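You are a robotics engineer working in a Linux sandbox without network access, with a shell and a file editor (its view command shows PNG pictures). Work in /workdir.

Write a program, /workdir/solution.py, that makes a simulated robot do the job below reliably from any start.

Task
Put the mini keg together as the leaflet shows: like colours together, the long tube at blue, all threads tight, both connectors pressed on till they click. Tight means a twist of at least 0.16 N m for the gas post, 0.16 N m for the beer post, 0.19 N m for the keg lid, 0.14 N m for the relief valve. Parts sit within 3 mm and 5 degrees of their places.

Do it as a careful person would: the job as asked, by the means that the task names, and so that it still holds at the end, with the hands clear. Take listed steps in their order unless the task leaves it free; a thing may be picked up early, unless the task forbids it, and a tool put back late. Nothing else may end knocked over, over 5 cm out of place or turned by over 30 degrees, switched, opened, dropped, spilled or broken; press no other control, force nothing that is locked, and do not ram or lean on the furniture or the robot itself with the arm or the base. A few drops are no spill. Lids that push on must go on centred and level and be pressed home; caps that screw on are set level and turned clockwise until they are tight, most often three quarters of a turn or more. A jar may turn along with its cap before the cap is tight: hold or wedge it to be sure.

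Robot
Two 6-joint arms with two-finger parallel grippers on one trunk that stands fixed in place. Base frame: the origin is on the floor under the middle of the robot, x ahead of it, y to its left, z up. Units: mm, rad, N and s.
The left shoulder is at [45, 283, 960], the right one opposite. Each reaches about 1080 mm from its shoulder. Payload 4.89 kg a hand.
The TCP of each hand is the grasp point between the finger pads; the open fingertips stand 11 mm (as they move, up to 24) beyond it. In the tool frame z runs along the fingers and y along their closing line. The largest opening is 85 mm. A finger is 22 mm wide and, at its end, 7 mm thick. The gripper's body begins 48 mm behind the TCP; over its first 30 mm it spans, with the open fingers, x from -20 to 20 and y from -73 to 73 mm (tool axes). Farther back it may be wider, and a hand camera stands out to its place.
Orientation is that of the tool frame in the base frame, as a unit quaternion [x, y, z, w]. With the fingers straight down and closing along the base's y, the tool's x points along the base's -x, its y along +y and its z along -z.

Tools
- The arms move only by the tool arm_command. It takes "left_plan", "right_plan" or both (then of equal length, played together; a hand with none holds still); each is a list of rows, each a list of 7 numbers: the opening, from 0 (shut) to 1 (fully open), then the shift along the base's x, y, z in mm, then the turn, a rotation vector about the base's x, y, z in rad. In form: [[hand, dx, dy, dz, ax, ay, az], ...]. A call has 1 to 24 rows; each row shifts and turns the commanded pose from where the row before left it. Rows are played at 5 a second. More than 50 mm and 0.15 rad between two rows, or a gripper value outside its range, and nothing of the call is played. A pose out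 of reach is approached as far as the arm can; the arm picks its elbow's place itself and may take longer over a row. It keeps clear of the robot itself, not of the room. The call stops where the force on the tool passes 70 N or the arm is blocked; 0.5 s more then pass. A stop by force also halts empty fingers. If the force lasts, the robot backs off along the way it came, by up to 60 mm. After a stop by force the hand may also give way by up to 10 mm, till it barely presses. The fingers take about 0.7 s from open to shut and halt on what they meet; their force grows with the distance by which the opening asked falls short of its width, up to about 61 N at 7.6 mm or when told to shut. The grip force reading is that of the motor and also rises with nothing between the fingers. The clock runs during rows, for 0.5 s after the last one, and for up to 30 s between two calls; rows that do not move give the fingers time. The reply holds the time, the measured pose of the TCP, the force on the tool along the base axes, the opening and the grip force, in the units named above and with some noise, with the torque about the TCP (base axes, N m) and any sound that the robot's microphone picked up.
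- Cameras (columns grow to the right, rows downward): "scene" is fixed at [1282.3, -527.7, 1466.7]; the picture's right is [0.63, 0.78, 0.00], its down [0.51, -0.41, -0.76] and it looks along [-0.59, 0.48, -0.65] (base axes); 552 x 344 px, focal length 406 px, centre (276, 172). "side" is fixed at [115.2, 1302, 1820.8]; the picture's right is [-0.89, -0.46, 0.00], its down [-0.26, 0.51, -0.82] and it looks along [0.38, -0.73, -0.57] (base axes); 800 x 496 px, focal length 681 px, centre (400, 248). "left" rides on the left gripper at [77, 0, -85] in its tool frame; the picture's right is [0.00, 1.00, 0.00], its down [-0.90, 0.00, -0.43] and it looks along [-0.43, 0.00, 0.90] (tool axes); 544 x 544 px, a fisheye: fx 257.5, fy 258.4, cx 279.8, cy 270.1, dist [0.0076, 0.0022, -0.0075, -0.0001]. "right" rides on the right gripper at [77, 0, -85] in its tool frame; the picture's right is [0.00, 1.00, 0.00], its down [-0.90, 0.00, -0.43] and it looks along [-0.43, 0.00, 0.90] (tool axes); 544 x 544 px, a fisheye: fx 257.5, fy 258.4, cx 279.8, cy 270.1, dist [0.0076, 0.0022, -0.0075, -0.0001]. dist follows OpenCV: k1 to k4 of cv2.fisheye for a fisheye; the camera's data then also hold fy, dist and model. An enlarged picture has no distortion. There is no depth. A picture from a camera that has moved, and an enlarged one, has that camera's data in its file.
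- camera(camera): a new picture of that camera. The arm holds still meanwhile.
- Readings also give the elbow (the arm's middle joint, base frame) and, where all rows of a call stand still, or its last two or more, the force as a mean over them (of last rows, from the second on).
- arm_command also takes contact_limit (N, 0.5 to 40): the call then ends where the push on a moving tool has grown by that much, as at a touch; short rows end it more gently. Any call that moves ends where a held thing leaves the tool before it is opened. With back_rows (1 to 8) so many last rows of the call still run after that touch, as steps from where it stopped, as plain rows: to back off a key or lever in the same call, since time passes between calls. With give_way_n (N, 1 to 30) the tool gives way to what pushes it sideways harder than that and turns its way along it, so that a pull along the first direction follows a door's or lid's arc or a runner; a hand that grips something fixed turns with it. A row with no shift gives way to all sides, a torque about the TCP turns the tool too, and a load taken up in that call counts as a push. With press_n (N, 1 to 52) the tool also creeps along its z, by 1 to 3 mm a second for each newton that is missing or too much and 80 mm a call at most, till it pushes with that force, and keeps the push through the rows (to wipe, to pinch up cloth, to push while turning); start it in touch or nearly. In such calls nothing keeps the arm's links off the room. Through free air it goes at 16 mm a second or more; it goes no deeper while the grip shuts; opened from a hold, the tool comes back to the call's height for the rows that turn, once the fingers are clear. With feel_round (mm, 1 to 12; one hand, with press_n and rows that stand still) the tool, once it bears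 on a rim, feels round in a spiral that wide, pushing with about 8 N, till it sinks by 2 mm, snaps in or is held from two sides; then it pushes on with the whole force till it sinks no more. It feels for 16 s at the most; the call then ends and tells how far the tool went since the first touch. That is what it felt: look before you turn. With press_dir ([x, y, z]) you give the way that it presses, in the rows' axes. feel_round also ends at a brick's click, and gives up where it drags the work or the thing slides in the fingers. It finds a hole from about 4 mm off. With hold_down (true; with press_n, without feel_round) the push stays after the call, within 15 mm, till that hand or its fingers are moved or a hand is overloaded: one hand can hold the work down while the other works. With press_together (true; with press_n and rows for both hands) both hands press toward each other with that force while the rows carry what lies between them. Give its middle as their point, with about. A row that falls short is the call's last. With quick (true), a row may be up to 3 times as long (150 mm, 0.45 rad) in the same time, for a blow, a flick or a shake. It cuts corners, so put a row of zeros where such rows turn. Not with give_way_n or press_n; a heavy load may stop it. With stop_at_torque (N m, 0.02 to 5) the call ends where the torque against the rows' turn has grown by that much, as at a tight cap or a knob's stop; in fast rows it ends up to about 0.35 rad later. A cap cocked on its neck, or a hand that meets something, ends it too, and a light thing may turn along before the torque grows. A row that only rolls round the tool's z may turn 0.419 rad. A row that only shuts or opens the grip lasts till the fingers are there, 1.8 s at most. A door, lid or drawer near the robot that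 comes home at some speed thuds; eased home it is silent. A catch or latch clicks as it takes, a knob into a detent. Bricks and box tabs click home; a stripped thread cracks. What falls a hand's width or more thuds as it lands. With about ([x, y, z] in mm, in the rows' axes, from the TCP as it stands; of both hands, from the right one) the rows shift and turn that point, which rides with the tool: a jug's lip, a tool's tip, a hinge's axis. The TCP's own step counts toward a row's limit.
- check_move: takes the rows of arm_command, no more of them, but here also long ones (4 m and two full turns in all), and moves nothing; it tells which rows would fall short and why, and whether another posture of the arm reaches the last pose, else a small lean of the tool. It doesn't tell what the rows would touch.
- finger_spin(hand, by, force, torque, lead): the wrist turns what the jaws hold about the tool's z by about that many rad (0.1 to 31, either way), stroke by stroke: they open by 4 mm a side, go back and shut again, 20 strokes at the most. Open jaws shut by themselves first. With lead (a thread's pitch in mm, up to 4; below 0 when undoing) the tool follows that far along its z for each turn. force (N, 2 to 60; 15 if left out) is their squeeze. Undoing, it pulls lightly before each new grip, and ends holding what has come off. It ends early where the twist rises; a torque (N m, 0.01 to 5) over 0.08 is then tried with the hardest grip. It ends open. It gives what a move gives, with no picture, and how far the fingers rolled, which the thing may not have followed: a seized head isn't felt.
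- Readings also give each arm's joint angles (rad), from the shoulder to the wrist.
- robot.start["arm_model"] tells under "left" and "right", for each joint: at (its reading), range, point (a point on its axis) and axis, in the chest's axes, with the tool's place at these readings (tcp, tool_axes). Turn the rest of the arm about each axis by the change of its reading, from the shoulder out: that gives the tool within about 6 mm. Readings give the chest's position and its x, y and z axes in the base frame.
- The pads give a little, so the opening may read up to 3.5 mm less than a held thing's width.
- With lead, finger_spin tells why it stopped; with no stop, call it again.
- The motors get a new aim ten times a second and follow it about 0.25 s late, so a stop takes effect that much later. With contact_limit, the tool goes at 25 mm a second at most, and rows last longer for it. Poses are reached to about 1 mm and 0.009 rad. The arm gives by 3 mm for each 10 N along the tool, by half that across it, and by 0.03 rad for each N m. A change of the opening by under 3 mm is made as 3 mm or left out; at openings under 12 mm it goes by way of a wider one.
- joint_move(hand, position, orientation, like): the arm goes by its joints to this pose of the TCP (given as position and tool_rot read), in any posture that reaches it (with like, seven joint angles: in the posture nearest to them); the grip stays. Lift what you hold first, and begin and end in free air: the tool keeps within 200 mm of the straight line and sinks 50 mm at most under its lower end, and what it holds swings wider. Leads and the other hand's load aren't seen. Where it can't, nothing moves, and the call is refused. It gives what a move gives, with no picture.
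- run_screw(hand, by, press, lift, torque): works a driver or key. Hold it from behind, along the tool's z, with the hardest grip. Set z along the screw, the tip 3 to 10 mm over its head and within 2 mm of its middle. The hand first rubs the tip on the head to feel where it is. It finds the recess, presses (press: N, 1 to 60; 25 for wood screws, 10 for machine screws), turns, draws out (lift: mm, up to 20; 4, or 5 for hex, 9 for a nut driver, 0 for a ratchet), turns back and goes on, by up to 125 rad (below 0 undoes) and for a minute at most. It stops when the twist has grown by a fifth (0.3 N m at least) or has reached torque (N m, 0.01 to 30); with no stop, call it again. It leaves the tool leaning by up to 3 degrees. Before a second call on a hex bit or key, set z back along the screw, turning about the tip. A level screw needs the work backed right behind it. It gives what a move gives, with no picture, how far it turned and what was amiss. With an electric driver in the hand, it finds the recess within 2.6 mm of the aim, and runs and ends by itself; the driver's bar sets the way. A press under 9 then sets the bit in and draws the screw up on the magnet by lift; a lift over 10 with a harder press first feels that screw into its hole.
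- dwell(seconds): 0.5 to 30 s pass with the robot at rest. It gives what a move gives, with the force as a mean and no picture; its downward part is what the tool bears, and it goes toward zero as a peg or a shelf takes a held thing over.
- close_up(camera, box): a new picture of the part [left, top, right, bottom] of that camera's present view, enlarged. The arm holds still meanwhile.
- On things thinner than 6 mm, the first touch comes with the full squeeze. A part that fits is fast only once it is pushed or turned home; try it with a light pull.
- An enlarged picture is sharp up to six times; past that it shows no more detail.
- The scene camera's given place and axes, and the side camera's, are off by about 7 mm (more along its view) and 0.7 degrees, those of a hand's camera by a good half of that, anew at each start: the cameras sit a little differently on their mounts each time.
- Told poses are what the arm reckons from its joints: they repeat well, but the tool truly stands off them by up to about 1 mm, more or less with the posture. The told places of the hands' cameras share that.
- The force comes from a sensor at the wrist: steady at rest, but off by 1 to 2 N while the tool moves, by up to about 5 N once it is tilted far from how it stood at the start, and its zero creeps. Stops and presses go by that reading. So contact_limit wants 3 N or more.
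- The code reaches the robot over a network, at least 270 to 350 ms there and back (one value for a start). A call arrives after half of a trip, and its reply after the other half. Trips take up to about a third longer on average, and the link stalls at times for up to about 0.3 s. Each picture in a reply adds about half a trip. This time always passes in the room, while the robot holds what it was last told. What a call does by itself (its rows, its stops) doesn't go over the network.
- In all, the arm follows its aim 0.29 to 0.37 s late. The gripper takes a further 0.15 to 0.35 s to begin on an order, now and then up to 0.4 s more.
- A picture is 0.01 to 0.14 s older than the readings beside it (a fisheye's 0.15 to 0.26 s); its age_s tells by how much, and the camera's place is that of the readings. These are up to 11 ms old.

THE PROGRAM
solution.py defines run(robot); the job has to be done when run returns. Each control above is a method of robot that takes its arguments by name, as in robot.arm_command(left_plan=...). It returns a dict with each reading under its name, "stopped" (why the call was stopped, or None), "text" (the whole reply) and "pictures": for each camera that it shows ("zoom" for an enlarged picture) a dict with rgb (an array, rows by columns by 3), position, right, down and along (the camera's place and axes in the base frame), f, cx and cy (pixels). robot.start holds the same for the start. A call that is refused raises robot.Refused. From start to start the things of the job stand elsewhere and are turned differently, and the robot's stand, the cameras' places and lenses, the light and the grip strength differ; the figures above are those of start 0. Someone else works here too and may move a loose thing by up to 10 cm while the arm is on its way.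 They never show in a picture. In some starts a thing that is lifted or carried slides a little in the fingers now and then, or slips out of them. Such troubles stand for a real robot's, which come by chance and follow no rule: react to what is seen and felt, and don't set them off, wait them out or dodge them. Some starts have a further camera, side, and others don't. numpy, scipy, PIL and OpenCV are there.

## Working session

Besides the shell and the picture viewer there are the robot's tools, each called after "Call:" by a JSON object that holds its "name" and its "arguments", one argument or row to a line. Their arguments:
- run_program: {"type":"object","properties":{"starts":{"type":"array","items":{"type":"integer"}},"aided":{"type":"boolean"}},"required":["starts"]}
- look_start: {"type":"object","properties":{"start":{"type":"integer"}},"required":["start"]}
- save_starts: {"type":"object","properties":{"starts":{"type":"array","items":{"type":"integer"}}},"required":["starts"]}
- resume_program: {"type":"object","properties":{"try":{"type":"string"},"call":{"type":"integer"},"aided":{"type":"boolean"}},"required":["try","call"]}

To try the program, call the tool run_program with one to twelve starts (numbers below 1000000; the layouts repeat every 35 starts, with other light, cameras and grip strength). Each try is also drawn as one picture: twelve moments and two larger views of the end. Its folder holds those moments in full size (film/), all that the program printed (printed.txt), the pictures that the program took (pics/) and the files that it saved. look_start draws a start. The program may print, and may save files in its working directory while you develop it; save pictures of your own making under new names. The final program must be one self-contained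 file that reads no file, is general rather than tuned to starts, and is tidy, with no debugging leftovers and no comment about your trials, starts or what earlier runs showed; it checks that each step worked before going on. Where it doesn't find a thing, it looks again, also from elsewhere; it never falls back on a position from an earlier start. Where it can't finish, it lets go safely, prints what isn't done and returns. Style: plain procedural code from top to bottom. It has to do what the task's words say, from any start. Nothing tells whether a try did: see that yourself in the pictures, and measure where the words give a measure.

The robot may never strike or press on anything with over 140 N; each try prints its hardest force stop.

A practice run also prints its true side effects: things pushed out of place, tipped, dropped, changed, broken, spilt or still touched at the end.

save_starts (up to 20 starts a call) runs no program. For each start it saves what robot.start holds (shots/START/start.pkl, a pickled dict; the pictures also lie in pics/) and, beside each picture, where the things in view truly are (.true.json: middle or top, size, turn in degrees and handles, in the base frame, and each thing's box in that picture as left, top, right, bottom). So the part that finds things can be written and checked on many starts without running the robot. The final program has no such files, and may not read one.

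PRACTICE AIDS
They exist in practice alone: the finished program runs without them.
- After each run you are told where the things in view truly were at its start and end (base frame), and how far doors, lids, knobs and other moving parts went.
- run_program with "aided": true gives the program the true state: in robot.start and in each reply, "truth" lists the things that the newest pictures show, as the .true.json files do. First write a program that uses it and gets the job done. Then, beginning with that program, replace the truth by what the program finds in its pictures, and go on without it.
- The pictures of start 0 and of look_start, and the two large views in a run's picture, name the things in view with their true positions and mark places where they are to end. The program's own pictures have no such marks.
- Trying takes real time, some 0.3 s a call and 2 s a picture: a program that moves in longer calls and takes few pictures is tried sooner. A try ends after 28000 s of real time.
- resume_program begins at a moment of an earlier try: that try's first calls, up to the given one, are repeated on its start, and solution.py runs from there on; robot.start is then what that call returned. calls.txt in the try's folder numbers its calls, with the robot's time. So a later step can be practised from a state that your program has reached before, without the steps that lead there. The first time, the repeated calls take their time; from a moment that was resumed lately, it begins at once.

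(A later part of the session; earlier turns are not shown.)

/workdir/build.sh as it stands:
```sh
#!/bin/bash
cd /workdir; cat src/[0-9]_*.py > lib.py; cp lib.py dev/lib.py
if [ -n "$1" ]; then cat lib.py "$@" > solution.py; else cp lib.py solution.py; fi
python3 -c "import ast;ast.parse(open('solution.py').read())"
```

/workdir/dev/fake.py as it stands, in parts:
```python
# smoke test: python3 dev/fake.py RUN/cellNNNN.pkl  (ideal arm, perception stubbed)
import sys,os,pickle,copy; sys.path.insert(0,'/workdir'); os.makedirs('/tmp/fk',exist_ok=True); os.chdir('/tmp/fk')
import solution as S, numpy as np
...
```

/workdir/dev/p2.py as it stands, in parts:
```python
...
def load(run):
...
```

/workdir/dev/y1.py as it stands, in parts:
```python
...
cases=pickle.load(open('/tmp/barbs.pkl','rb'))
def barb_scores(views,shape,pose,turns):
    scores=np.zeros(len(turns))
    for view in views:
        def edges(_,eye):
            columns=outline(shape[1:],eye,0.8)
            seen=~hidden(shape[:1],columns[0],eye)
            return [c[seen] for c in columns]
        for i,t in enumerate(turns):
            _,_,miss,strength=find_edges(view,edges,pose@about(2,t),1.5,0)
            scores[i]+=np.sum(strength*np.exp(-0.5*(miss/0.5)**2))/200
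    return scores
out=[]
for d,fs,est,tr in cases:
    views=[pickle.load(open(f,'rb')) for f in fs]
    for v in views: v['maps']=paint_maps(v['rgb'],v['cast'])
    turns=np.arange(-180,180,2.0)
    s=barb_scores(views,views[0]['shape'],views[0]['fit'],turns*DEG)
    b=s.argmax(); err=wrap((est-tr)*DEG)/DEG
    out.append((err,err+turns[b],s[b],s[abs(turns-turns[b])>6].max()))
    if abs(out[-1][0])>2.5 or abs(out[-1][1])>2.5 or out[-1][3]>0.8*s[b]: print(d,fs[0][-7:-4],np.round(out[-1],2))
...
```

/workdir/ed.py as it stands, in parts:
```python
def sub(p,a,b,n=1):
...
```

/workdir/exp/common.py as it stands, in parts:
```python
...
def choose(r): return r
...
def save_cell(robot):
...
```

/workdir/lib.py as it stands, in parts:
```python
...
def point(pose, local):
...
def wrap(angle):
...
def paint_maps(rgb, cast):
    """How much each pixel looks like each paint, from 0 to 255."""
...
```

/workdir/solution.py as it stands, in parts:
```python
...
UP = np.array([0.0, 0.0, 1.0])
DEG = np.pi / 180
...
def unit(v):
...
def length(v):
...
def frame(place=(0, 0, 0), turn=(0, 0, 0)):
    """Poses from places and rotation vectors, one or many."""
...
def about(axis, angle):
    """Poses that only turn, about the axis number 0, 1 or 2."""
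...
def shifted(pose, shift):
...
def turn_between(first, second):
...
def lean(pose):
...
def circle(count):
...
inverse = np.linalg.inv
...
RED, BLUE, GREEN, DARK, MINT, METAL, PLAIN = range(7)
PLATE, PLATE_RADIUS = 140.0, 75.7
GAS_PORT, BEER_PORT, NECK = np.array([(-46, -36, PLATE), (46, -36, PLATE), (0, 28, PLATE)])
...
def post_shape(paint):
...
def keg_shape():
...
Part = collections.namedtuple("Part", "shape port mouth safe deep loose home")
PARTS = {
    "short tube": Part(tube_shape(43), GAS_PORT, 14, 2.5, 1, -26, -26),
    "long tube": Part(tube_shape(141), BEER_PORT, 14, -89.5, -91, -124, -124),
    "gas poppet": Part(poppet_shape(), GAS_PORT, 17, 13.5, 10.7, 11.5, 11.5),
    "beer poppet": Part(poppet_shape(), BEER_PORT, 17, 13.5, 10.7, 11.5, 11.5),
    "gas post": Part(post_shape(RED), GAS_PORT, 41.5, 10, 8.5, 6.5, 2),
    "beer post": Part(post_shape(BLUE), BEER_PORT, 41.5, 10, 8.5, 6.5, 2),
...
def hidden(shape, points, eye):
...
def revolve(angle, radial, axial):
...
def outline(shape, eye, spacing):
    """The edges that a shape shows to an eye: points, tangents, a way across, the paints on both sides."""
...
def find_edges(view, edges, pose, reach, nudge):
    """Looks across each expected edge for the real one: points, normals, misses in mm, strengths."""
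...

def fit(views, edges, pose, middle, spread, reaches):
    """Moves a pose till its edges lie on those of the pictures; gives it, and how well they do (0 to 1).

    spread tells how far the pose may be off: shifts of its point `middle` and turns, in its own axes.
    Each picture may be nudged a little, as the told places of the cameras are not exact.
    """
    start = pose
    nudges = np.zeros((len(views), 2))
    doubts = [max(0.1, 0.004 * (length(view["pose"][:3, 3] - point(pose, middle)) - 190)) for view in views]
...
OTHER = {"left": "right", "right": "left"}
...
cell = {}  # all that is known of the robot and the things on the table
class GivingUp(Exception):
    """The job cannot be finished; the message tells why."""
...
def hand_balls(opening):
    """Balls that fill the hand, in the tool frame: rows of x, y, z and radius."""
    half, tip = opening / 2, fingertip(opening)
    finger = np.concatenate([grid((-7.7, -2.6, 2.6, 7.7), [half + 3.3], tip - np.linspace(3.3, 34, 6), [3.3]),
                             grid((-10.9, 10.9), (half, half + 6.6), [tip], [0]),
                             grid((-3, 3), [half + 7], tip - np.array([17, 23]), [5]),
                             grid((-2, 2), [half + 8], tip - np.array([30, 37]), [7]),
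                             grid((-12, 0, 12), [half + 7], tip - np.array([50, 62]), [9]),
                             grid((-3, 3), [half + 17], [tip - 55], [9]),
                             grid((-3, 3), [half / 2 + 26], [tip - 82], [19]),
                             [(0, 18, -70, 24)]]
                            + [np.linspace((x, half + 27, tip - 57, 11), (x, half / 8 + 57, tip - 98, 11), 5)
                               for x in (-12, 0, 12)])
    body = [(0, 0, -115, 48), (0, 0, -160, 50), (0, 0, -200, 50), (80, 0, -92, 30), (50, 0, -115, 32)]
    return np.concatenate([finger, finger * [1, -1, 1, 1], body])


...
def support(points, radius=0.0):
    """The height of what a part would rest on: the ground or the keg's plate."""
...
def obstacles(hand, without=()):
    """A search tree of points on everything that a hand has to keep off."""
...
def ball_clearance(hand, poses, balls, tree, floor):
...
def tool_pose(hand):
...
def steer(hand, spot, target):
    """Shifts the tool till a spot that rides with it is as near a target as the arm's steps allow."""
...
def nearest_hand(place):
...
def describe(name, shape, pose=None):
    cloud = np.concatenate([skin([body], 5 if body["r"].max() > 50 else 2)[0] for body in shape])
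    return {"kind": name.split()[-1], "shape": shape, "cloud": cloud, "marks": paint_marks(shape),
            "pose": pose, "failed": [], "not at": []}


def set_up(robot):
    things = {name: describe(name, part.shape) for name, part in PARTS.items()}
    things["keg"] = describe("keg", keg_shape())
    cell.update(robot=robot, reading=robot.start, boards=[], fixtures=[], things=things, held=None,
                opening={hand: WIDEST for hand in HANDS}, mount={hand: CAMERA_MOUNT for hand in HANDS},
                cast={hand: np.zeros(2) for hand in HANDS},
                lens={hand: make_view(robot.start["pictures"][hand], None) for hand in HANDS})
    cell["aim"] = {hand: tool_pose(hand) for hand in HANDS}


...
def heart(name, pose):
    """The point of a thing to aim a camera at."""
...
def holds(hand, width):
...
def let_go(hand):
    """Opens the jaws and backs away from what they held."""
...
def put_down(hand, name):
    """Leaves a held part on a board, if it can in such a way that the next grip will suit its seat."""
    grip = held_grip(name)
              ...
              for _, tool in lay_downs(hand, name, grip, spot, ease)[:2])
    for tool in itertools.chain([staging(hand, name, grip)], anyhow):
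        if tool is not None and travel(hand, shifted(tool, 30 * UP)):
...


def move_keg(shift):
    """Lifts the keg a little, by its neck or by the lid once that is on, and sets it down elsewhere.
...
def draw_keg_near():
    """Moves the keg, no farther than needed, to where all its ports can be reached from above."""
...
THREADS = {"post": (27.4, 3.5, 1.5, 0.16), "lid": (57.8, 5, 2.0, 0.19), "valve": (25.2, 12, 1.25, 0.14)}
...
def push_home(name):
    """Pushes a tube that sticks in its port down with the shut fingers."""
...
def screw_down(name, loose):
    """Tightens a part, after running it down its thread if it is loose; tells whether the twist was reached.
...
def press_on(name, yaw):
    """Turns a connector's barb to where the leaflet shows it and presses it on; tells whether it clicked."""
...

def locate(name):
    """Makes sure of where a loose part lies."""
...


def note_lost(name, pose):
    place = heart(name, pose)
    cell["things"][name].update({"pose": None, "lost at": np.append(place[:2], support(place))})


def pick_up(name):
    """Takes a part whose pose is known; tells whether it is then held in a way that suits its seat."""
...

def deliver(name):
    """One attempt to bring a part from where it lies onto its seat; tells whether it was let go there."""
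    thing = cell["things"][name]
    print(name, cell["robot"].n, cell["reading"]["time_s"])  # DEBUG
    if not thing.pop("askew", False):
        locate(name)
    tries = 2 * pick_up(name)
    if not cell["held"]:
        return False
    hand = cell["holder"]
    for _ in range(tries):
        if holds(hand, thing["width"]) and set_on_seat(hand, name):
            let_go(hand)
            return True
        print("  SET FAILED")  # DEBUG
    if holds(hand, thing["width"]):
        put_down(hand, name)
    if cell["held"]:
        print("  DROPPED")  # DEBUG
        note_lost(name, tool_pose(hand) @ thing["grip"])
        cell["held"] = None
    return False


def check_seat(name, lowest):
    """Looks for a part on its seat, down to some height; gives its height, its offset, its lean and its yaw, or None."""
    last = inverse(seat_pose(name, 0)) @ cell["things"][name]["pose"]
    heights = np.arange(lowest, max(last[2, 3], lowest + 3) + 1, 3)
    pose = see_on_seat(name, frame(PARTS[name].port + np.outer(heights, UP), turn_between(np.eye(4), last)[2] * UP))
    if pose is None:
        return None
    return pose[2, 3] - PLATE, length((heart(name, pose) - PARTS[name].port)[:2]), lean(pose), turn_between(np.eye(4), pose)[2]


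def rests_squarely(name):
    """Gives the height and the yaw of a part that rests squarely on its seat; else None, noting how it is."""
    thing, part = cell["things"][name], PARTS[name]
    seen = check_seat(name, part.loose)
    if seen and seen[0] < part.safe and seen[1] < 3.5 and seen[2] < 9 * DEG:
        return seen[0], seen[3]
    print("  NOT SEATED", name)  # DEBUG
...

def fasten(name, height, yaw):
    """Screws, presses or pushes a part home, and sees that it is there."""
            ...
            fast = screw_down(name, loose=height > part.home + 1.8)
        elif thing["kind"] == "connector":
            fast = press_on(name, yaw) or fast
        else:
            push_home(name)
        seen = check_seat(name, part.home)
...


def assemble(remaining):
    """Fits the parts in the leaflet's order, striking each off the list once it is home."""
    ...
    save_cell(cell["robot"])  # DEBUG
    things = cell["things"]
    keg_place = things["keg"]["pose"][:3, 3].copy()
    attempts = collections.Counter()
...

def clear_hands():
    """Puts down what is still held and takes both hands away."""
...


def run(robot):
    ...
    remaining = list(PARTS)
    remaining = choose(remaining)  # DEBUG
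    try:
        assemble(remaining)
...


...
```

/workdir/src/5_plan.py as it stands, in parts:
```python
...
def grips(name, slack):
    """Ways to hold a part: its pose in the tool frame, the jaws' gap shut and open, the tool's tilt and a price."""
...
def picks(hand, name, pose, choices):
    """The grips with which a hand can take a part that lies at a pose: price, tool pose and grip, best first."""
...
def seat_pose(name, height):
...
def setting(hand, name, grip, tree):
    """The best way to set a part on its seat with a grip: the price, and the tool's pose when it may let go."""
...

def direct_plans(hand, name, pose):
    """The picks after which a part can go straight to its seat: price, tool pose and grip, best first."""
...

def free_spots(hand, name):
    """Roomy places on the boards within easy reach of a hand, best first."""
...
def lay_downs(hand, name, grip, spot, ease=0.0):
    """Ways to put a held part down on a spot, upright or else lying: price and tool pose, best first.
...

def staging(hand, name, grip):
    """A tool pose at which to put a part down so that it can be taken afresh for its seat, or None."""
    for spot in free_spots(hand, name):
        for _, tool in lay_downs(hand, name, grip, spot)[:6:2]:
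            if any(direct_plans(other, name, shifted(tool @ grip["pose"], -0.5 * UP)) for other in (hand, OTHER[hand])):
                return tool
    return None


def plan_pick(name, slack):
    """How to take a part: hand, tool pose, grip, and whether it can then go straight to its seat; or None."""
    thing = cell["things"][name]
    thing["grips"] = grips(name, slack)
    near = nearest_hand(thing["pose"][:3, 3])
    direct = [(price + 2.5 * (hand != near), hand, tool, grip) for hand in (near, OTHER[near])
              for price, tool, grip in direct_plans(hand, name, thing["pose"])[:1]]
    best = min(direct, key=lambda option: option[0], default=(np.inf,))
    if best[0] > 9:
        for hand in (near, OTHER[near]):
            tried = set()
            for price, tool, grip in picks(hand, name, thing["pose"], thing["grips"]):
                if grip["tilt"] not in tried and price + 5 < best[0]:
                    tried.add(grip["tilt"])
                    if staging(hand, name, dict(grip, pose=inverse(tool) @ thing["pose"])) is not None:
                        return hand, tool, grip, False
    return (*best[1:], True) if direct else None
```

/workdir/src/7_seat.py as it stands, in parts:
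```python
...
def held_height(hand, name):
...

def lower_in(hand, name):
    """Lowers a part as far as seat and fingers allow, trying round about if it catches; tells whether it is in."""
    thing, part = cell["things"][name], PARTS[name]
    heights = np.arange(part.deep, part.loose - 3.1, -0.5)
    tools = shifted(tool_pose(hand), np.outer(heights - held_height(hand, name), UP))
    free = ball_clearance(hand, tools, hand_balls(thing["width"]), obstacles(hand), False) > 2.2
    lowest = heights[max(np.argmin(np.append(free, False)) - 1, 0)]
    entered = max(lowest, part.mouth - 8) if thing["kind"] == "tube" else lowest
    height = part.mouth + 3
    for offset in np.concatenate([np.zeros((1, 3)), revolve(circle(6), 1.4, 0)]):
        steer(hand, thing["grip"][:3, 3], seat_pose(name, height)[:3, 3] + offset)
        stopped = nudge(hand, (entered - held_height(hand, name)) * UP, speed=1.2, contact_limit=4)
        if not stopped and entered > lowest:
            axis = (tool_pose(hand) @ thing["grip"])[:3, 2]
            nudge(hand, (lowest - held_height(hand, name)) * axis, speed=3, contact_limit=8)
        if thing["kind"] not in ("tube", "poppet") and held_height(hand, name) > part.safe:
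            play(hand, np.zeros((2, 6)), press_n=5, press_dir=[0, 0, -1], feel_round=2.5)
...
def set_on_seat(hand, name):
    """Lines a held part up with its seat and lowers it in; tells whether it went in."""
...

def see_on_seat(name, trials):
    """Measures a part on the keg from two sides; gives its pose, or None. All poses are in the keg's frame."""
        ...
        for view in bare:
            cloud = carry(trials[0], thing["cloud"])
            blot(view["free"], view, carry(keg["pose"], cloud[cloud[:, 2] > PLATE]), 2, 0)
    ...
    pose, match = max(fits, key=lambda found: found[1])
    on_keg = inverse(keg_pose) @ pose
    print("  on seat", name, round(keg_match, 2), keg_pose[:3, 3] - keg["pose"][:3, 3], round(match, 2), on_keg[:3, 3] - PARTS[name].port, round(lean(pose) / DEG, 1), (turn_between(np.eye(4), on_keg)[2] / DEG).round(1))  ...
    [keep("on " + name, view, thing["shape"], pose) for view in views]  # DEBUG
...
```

```bash
cd /workdir && cat ed.py && cat > /tmp/e.py <<'E'
import sys; sys.path.insert(0,'/workdir')
from ed import sub
sub(1,'''"gas post": Part(post_shape(RED), GAS_PORT, 41.5, 10, 8.5, 6.5, 2)''','''"gas post": Part(post_shape(RED), GAS_PORT, 41.5, 12.6, 11.2, 6.5, 2)''')
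sub(2,'''def fit(views''','''def edge_scores(views, edges, poses, reach):
    """For each pose, how much of its edges the pictures show right there."""
    scores = np.zeros(len(poses))
    for view, (index, pose) in itertools.product(views, enumerate(poses)):
        _, _, miss, strength = find_edges(view, edges, pose, reach, 0)
        scores[index] += np.sum(strength * np.exp(-4.1 * (miss / reach) ** 2)) / len(views)
    return scores


def fit(views''')
sub(3,'body = [(0, 0, -115, 48)','body = [(0, 0, -85, 43), (0, 0, -115, 48)')
sub(3,'''"pose": pose, "failed": [], "not at": []}''','''"pose": pose, "askew": False, "failed": [], "not at": []}''')
sub(3,'''things=things, held=None,''','''things=things, fitted={}, held=None,''')
sub(5,'[:-5]','[:-6]')
s=open('/workdir/src/5_plan.py').read()
a=s.index('def direct_plans'); b=s.index('def free_spots'); c=s.index('def staging')
s=s[:a]+'''def direct_plan(name, pose):
    """The best pick after which a part can go straight to its seat: price, hand, tool pose and grip."""
    choices = [grip for grip in cell["things"][name]["grips"] if -20 * DEG < grip["tilt"] < 85 * DEG]
    near, best = nearest_hand(pose[:3, 3]), (np.inf, None, None, None)
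    for hand, surcharge in ((near, 0), (OTHER[near], 2.5)):
        tree = obstacles(hand, [name])
        for price, tool, grip in picks(hand, name, pose, choices):
            if price + surcharge < best[0]:
                price += surcharge + setting(hand, name, grip, tree)[0]
                best = min(best, (price, hand, tool, grip), key=lambda option: option[0])
    return best


'''+s[b:c]+'''def staging(hand, name, grip):
    """Where to put a part down so that it can be taken afresh for its seat: the price of that, and the tool pose."""
    best = np.inf, None
    for spot in free_spots(hand, name):
        for _, tool in lay_downs(hand, name, grip, spot)[:6:2]:
            price = direct_plan(name, shifted(tool @ grip["pose"], -0.5 * UP))[0]
            best = min(best, (price, tool), key=lambda option: option[0])
            if price < 7:
                return best
    return best


def plan_pick(name, slack):
    """How to take a part: hand, tool pose, grip, and whether it can then go straight to its seat; or None."""
    thing = cell["things"][name]
    thing["grips"] = grips(name, slack)
    near = nearest_hand(thing["pose"][:3, 3])
    direct_price, *direct = direct_plan(name, thing["pose"])
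    for hand in (near, OTHER[near]) if direct_price > 9 else ():
        tried = set()
        for price, tool, grip in picks(hand, name, thing["pose"], thing["grips"]):
            if grip["tilt"] not in tried and price + 5 < direct_price and (len(tried) < 4 or direct_price == np.inf):
                tried.add(grip["tilt"])
                if staging(hand, name, dict(grip, pose=inverse(tool) @ thing["pose"]))[0] + 2 < direct_price:
                    return hand, tool, grip, False
    return (*direct, True) if direct_price < np.inf else None
'''
open('/workdir/src/5_plan.py','w').write(s)
sub(6,'[staging(hand, name, grip)]','[staging(hand, name, grip)[1]]')
sub(7,('def lower_in','        steer(hand, thing["grip"]'),'''def lower_in(hand, name):
    """Lowers a part as far as seat and fingers allow, trying round about if it catches; tells whether it is in.

    The first post is kept just over its thread, to drop onto it: a jolt would topple the poppet beside it.
    """
    thing, part = cell["things"][name], PARTS[name]
    cap, gently = thing["kind"] not in ("tube", "poppet"), name == "gas post"
    heights = np.arange(part.deep, part.loose - 3.1, -0.5)
    tools = shifted(tool_pose(hand), np.outer(heights - held_height(hand, name), UP))
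    free = ball_clearance(hand, tools, hand_balls(thing["width"]), obstacles(hand), False) > 2.2
    lowest = part.deep if gently else heights[max(np.argmin(np.append(free, False)) - 1, 0)]
    entered = max(lowest, part.mouth - 8) if thing["kind"] == "tube" else lowest
    height = part.mouth + 3
    offsets = np.pad(revolve(3 * circle(8), 1.0 if cap else 1.4, 0), ((1, 1), (0, 0)))
    for number, offset in enumerate(offsets, 1):
''')
sub(7,'''if thing["kind"] not in ("tube", "poppet") and held_height(hand, name) > part.safe:''','''if cap and held_height(hand, name) > part.safe and (not gently or number == len(offsets)):''')
sub(7,'''def see_on_seat''','''def find_barb(views, shape, pose):
    """Turns a connector about its axis till its barb lies where the pictures show it."""
    def edges(_, eye):
        columns = outline(shape[1:], eye, 0.8)
        seen = ~hidden(shape[:1], columns[0], eye)
        return [column[seen] for column in columns]

    poses = pose @ about(2, circle(180))
    return poses[edge_scores(views, edges, poses, 1.5).argmax()]


def see_on_seat''')
sub(7,'''    on_keg = inverse(keg_pose) @ pose
''','''    if thing["kind"] == "connector":
        pose, match = fit(views, edges, find_barb(views, thing["shape"], pose), heart(name, np.eye(4)), spread, (1, 0.7))
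    on_keg = inverse(keg_pose) @ pose
''')
sub(9,('def deliver','def fasten'),'''def deliver(name):
    """One attempt to bring a part from where it lies onto its seat; tells whether it left the hand there.

    A post that did not go on is first put down again, as it may have upset its poppet.
    """
    thing = cell["things"][name]
    print(name, cell["robot"].n, cell["reading"]["time_s"])  # DEBUG
    tries = 2 if thing["kind"] != "post" else 0 if thing["askew"] else 1
    if not thing["askew"]:
        locate(name)
    suits = pick_up(name)
    if not cell["held"]:
        return thing["askew"]
    hand, thing["askew"] = cell["holder"], False
    for _ in range(tries * suits):
        if holds(hand, thing["width"]) and set_on_seat(hand, name):
            let_go(hand)
            return True
        print("  SET FAILED")  # DEBUG
    if holds(hand, thing["width"]):
        put_down(hand, name)
    if cell["held"]:
        print("  DROPPED")  # DEBUG
        cell["held"], thing["pose"] = None, tool_pose(hand) @ thing["grip"]
        if length((thing["pose"] - seat_pose(name, 0))[:2, 3]) < 30:
            return True
        note_lost(name, thing["pose"])
    return False


def reshape_keg():
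    shape = keg_shape()
    for name, (height, yaw) in cell["fitted"].items():
        on_keg = frame(PARTS[name].port + height * UP, yaw * UP)
        shape += [dict(body, pose=on_keg @ body["pose"]) for body in PARTS[name].shape]
    cell["things"]["keg"] = describe("keg", shape, cell["things"]["keg"]["pose"])


def attach(name, height, yaw):
    """Counts a part on its seat as a piece of the keg."""
    cell["fitted"][name] = height, yaw
    cell["things"][name]["pose"] = None
    reshape_keg()


def detach(name):
    """Counts a part on its seat as a thing of its own; gives its height and its yaw."""
    height, yaw = cell["fitted"].pop(name)
    cell["things"][name]["pose"] = seat_pose(name, height) @ about(2, yaw)
    reshape_keg()
    return height, yaw


def check_seat(name, lowest, leans=()):
    """Looks for a part on its seat, down to some height; gives its height, its offset, its lean and its yaw, or None."""
    port, last = PARTS[name].port, inverse(seat_pose(name, 0)) @ cell["things"][name]["pose"]
    heights = np.arange(lowest, max(last[2, 3], lowest + 3) + 1, 3)
    trials = [frame(port + (lowest + 4) * UP, revolve(circle(8), angle, 0)) for angle in leans] + [frame(port + np.outer(heights, UP))]
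    pose = see_on_seat(name, np.concatenate(trials) @ about(2, turn_between(np.eye(4), last)[2]), frame(port + lowest * UP))
    if pose is None:
        return None
    return pose[2, 3] - PLATE, length((heart(name, pose) - port)[:2]), lean(pose), turn_between(np.eye(4), pose)[2]


def rests_squarely(name):
    """Tells whether a part rests squarely on its seat, and notes how it is."""
    thing, part = cell["things"][name], PARTS[name]
    seen = check_seat(name, part.loose, () if thing["kind"] == "tube" else (10 * DEG, 22 * DEG))
    if not seen:
        print("  NOT SEEN", name)  # DEBUG
        thing["askew"] = False
        note_lost(name, seat_pose(name, 0))
        return False
    height, offset, tilt, yaw = seen
    thing["askew"] = height > part.safe or offset > 3.5 or tilt > 9 * DEG
    thing["askew"] and print("  ASKEW", name)  # DEBUG
    if not thing["askew"]:
        attach(name, part.loose if abs(height - part.loose) < 1.8 else height, yaw)
    return not thing["askew"]


def place(name):
    """Brings a part onto its seat; before a post goes on, sees that its poppet still stands."""
    thing, poppet = cell["things"][name], name.replace("post", "poppet")
    for _ in range(12):
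        if not thing["askew"]:
            draw_keg_near()
            if thing["kind"] == "post":
                detach(poppet)
                if not rests_squarely(poppet):
                    place(poppet)
        if deliver(name) and rests_squarely(name):
            save_cell(cell["robot"])  # DEBUG
            return
    raise GivingUp(f"the {name} could not be set on its seat")


''')
sub(9,('def fasten','def assemble'),'''def fasten(name):
    """Screws, presses or pushes a part home, and sees that it is there."""
    kind, part = cell["things"][name]["kind"], PARTS[name]
    height, yaw = detach(name)
    fast, tilt = kind in ("tube", "poppet"), 0
    for attempt in itertools.count():
        if fast and height < part.home + 1.8 and tilt < 4 * DEG and (kind != "connector" or abs(yaw) < 3.5 * DEG):
            break
        if attempt == 5:
            raise GivingUp(f"the {name} could not be brought home")
        if kind in THREADS:
            fast = screw_down(name, loose=height > part.home + 1.8)
        elif kind == "connector":
            fast = press_on(name, yaw) or fast
        else:
            push_home(name)
        seen = check_seat(name, part.home) or check_seat(name, part.home)
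        if not seen:
            raise GivingUp(f"the {name} is no longer seen on its seat")
        height, _, tilt, yaw = seen
    attach(name, part.home, 0)


''')
sub(9,('    things = cell["things"]\n    keg_place','def clear_hands'),'''    keg_place = cell["things"]["keg"]["pose"][:3, 3].copy()
    for step in STEPS:
        for name in step:
            place(name)
        for name in step:
            fasten(name)
            remaining.remove(name)
            print("DONE", name)  # DEBUG
        save_cell(cell["robot"])  # DEBUG
    for _ in range(3):
        way_back = (keg_place - cell["things"]["keg"]["pose"][:3, 3]) * (1, 1, 0)
        if length(way_back) > 40:
            move_keg(way_back - 12 * unit(way_back))


''')
sub(9,'''def locate(name)''','''STEPS = (("short tube", "long tube"), ("gas poppet", "beer poppet"), ("gas post", "beer post"),
         ("lid",), ("valve",), ("gas connector",), ("beer connector",))


def locate(name)''')
sub(9,'''    remaining = choose(remaining)  # DEBUG
''','')
sub(9,'''    place = heart(name, pose)
    cell["things"][name].update({"pose": None, "lost at": np.append(place[:2], support(place))})''','''    spot = heart(name, pose)
    cell["things"][name].update({"pose": None, "lost at": np.append(spot[:2], support(spot))})''')
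sub(7,'def see_on_seat(name, trials):','def see_on_seat(name, trials, seated):')
for _ in range(3): sub(7,'trials[0]','seated',None) if False else None
s=open('/workdir/src/7_seat.py').read().replace('trials[0]','seated'); open('/workdir/src/7_seat.py','w').write(s)
E
python3 /tmp/e.py && ./build.sh exp/common.py && grep -n "\bplace\b" solution.py | grep -v '"""\|^[0-9]*:#' | cut -c1-120; cat dev/fake.py
```

```text
def sub(p,a,b,n=1):
    p='/workdir/src/'+[f for f in sorted(__import__('os').listdir('/workdir/src')) if f.startswith(str(p))][0]; s=open(p).read()
    if isinstance(a,tuple):
        i=s.index(a[0]); j=s.index(a[1],i) if a[1] else len(s); s=s[:i]+b+s[j:]
    else:
        assert s.count(a)>=1 and (n==0 or s.count(a)==n),(a,s.count(a)); s=s.replace(a,b)
    open(p,'w').write(s)
37:def frame(place=(0, 0, 0), turn=(0, 0, 0)):
39:    place, turn = np.broadcast_arrays(np.asarray(place, float), np.asarray(turn, float))
40:    poses = np.zeros(place.shape[:-1] + (4, 4))
42:    poses[..., :3, :3] = matrices.reshape(place.shape[:-1] + (3, 3))
43:    poses[..., :3, 3] = place
309:def pixels_per_mm(view, place):
310:    return view["focal"][0] / length(place - view["pose"][:3, 3])
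756:def nearest_hand(place):
757:    return min(HANDS, key=lambda hand: length(place - shoulder(hand)))
1014:    if any(length(heart(name, pose) - place) < 6 for place in thing["not at"]):
1503:    raise GivingUp(f"there is no place to put the {name} down")
1950:def place(name):
1959:                    place(poppet)
2002:            place(name)
# smoke test: python3 dev/fake.py RUN/cellNNNN.pkl  (ideal arm, perception stubbed)
import sys,os,pickle,copy; sys.path.insert(0,'/workdir'); os.makedirs('/tmp/fk',exist_ok=True); os.chdir('/tmp/fk')
import solution as S, numpy as np
from scipy.spatial.transform import Rotation as R
saved=pickle.load(open('/workdir/runs/'+sys.argv[1],'rb'))
class Fake:
    class Refused(Exception): pass
    def __init__(s):
        s.start=pickle.load(open('/workdir/shots/0/start.pkl','rb')); s.r={k:v for k,v in s.start.items() if k!='pictures'}; s.r.update(stopped=None,text='heard: snap'); s.t=0
    def arm_command(s,**a):
        for h in S.HANDS:
            rows=a.get(h+'_plan') or []; assert len(rows)<=24
            for r in rows:
                r=np.array(r); assert np.linalg.norm(r[1:4])<=50 and np.linalg.norm(r[4:])<=.15,r
                s.r[h+'_position']=list(s.r[h+'_position']+r[1:4]); s.r[h+'_tool_rot']=list((R.from_rotvec(r[4:])*R.from_quat(s.r[h+'_tool_rot'])).as_quat())
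                w=r[0]*85; near=[x for x in (50,7.7,9.4,17,27.4,57.8,25.2,16,31,25) if abs(max(x-9,0)-w)<.01]; s.r[h+'_gripper_width']=near[0] if near else w
                s.t=(s.t+.1) if abs(r[6]+S.DEG)<1e-6 else 0 if r[1:4].any() else s.t; s.r[h+'_wrist_torque']=[0,0,s.t]
            s.r['time_s']+=len(rows)*.2+.45
        return dict(s.r)
    def finger_spin(s,**a): return dict(s.r,stopped='it turns too hard',**{'fingers rolled':18})
    def dwell(s,**a): return dict(s.r)
    def camera(s,camera): return {'pictures':{camera:s.start['pictures'][camera]}}
    def close_up(s,camera,box):
        p=S.tool_pose(camera)@S.CAMERA_MOUNT
        return {'pictures':{'zoom':dict(rgb=np.full((64,64,3),99,np.uint8),position=p[:3,3],right=p[:3,0],down=p[:3,1],along=p[:3,2],f=99,cx=32,cy=32)}}
def find_everything():
    S.cell.update(boards=saved['boards'],fixtures=saved['fixtures'])
    for n,t in saved['things'].items(): S.cell['things'][n]['pose']=t['pose']
    return True
def find_again(n,p,*a): S.cell['things'][n]['pose']=p if n=='keg' or S.ground_gap(n,p)>-.6 else S.shifted(p,-S.ground_gap(n,p)*S.UP); return True
S.fit=lambda views,edges,pose,*a,**k:([edges(v,np.array([100.,50,200])) for v in views[:1]] and pose,.35)
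S.calibrate=lambda h:True; S.find_everything=find_everything; S.find_again=find_again; S.still_there=lambda *a:True
_r=S.route
def route(h,g):
    c=_r(h,g); t=S.obstacles(h)
    if c is None: print("NO ROUTE",h,S.tool_pose(h)[:3,3],S.posture(h,S.tool_pose(h))[0],S.strain(h,S.tool_pose(h)),g[:3,3],S.posture(h,g)[0],S.strain(h,g),S.clearance(h,np.stack([S.tool_pose(h),g]),S.jaw_gap(h),t),S.jaw_gap(h))
    return c
S.route=route
_s=S.screw_down
def see(n,tr,_o=S.see_on_seat): return _o(n,tr[:1])
S.see_on_seat=see
S.keep=S.tell=S.save_cell=lambda *a:None
np.set_printoptions(precision=2,suppress=True,linewidth=200)
if hasattr(S,'TRUTH'):
    S.TRUTH['keg']={'centre':[float(x) for x in sys.argv[2:4]] or [0,0]}; S.main(S.Spy(Fake()))
else: S.run(Fake())
print('sim time',S.cell['reading']['time_s'])
```

```bash
cd /workdir && export OMP_NUM_THREADS=1 OPENBLAS_NUM_THREADS=1 && cat > /tmp/e.py <<'E'
import sys; sys.path.insert(0,'/workdir')
from ed import sub
sub(9,'def place(name)','def bring(name)'); sub(9,' place(poppet)',' bring(poppet)'); sub(9,'  place(name)','  bring(name)')
sub(2,('def edge_scores','def fit(views'),'''def edge_scores(views, edges, poses, reach, damping):
    """For each pose, the share of its edges that the pictures show right there; with damping, few edges count less."""
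    scores = np.zeros(len(poses))
    for view, (index, pose) in itertools.product(views, enumerate(poses)):
        _, _, miss, strength = find_edges(view, edges, pose, reach, 0)
        scores[index] += np.sum(strength * np.exp(-4.1 * (miss / reach) ** 2)) / (len(miss) + damping)
    return scores / len(views)


''')
sub(6,('    scores = -0.04 * np.min','    print("  tip"'),'''    columns = outline(shape, point(inverse(grip), views[0]["pose"][:3, 3]), 0.6)
    end = [column[columns[0][:, 2] < 2.1] for column in columns]
    scores = edge_scores(views, lambda *_: end, poses, 1, 3) - 0.04 * np.minimum(abs(misses) / (3, 1), 1).sum(axis=1)
''')
sub(7,'poses, 1.5).argmax','poses, 1.5, 200).argmax')
E
python3 /tmp/e.py && ./build.sh exp/common.py && sed -i 's/^def see(n,tr,_o=S.see_on_seat).*/def see(n,tr,st,_o=S.see_on_seat): return _o(n,st[None],st)/' dev/fake.py && python3 - <<'E'
s=open('/workdir/dev/y1.py').read()
s=s[:s.index('def barb_scores')]+'''
for d,fs,est,tr in cases:
    views=[pickle.load(open(f,'rb')) for f in fs]
    for v in views: v['maps']=paint_maps(v['rgb'],v['cast'])
    p=find_barb(views,views[0]['shape'],views[0]['fit']@about(2,.7)); e=wrap((est-tr)*DEG+turn_between(views[0]['fit'],p)[2])/DEG
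    if abs(e)>2.3: print(d,fs[0][-7:-4],e)
'''
open('/workdir/dev/y1.py','w').write(s)
E
python3 dev/y1.py & (time python3 dev/fake.py 024_start23/cell0085.pkl) 2>&1 | grep -E "plan|DONE|FAIL|Stopp|Error|Trace|line|sim|real|ROUTE|ASKEW|NOT" | tr '\n' ';' | tr -s ' ' | cut -c1-1500; wait
```

```text
 plan right 55 7.7 2.3 True; plan right 55 7.7 0.6 True;DONE short tube;DONE long tube; plan right 0 9.4 0.8 True; plan right 105 9.4 1.1 False; plan right 120 9.4 2.0 False; plan right 55 9.4 2.8 True;DONE gas poppet;DONE beer poppet; plan right 62 27.4 0.6 True; plan right 70 27.4 0.6 True;DONE gas post;DONE beer post; plan right 0 57.8 0.7 True;DONE lid; plan right 0 25.2 0.6 True;DONE valve; plan right 45 31 0.6 True;DONE gas connector; plan right 55 31 0.6 True;DONE beer connector;sim time 654.7000000000012;real	0m57.154s;
```

```bash
cd /workdir && cp solution.py dev/sol_031.py
```

```text
(no output)
```

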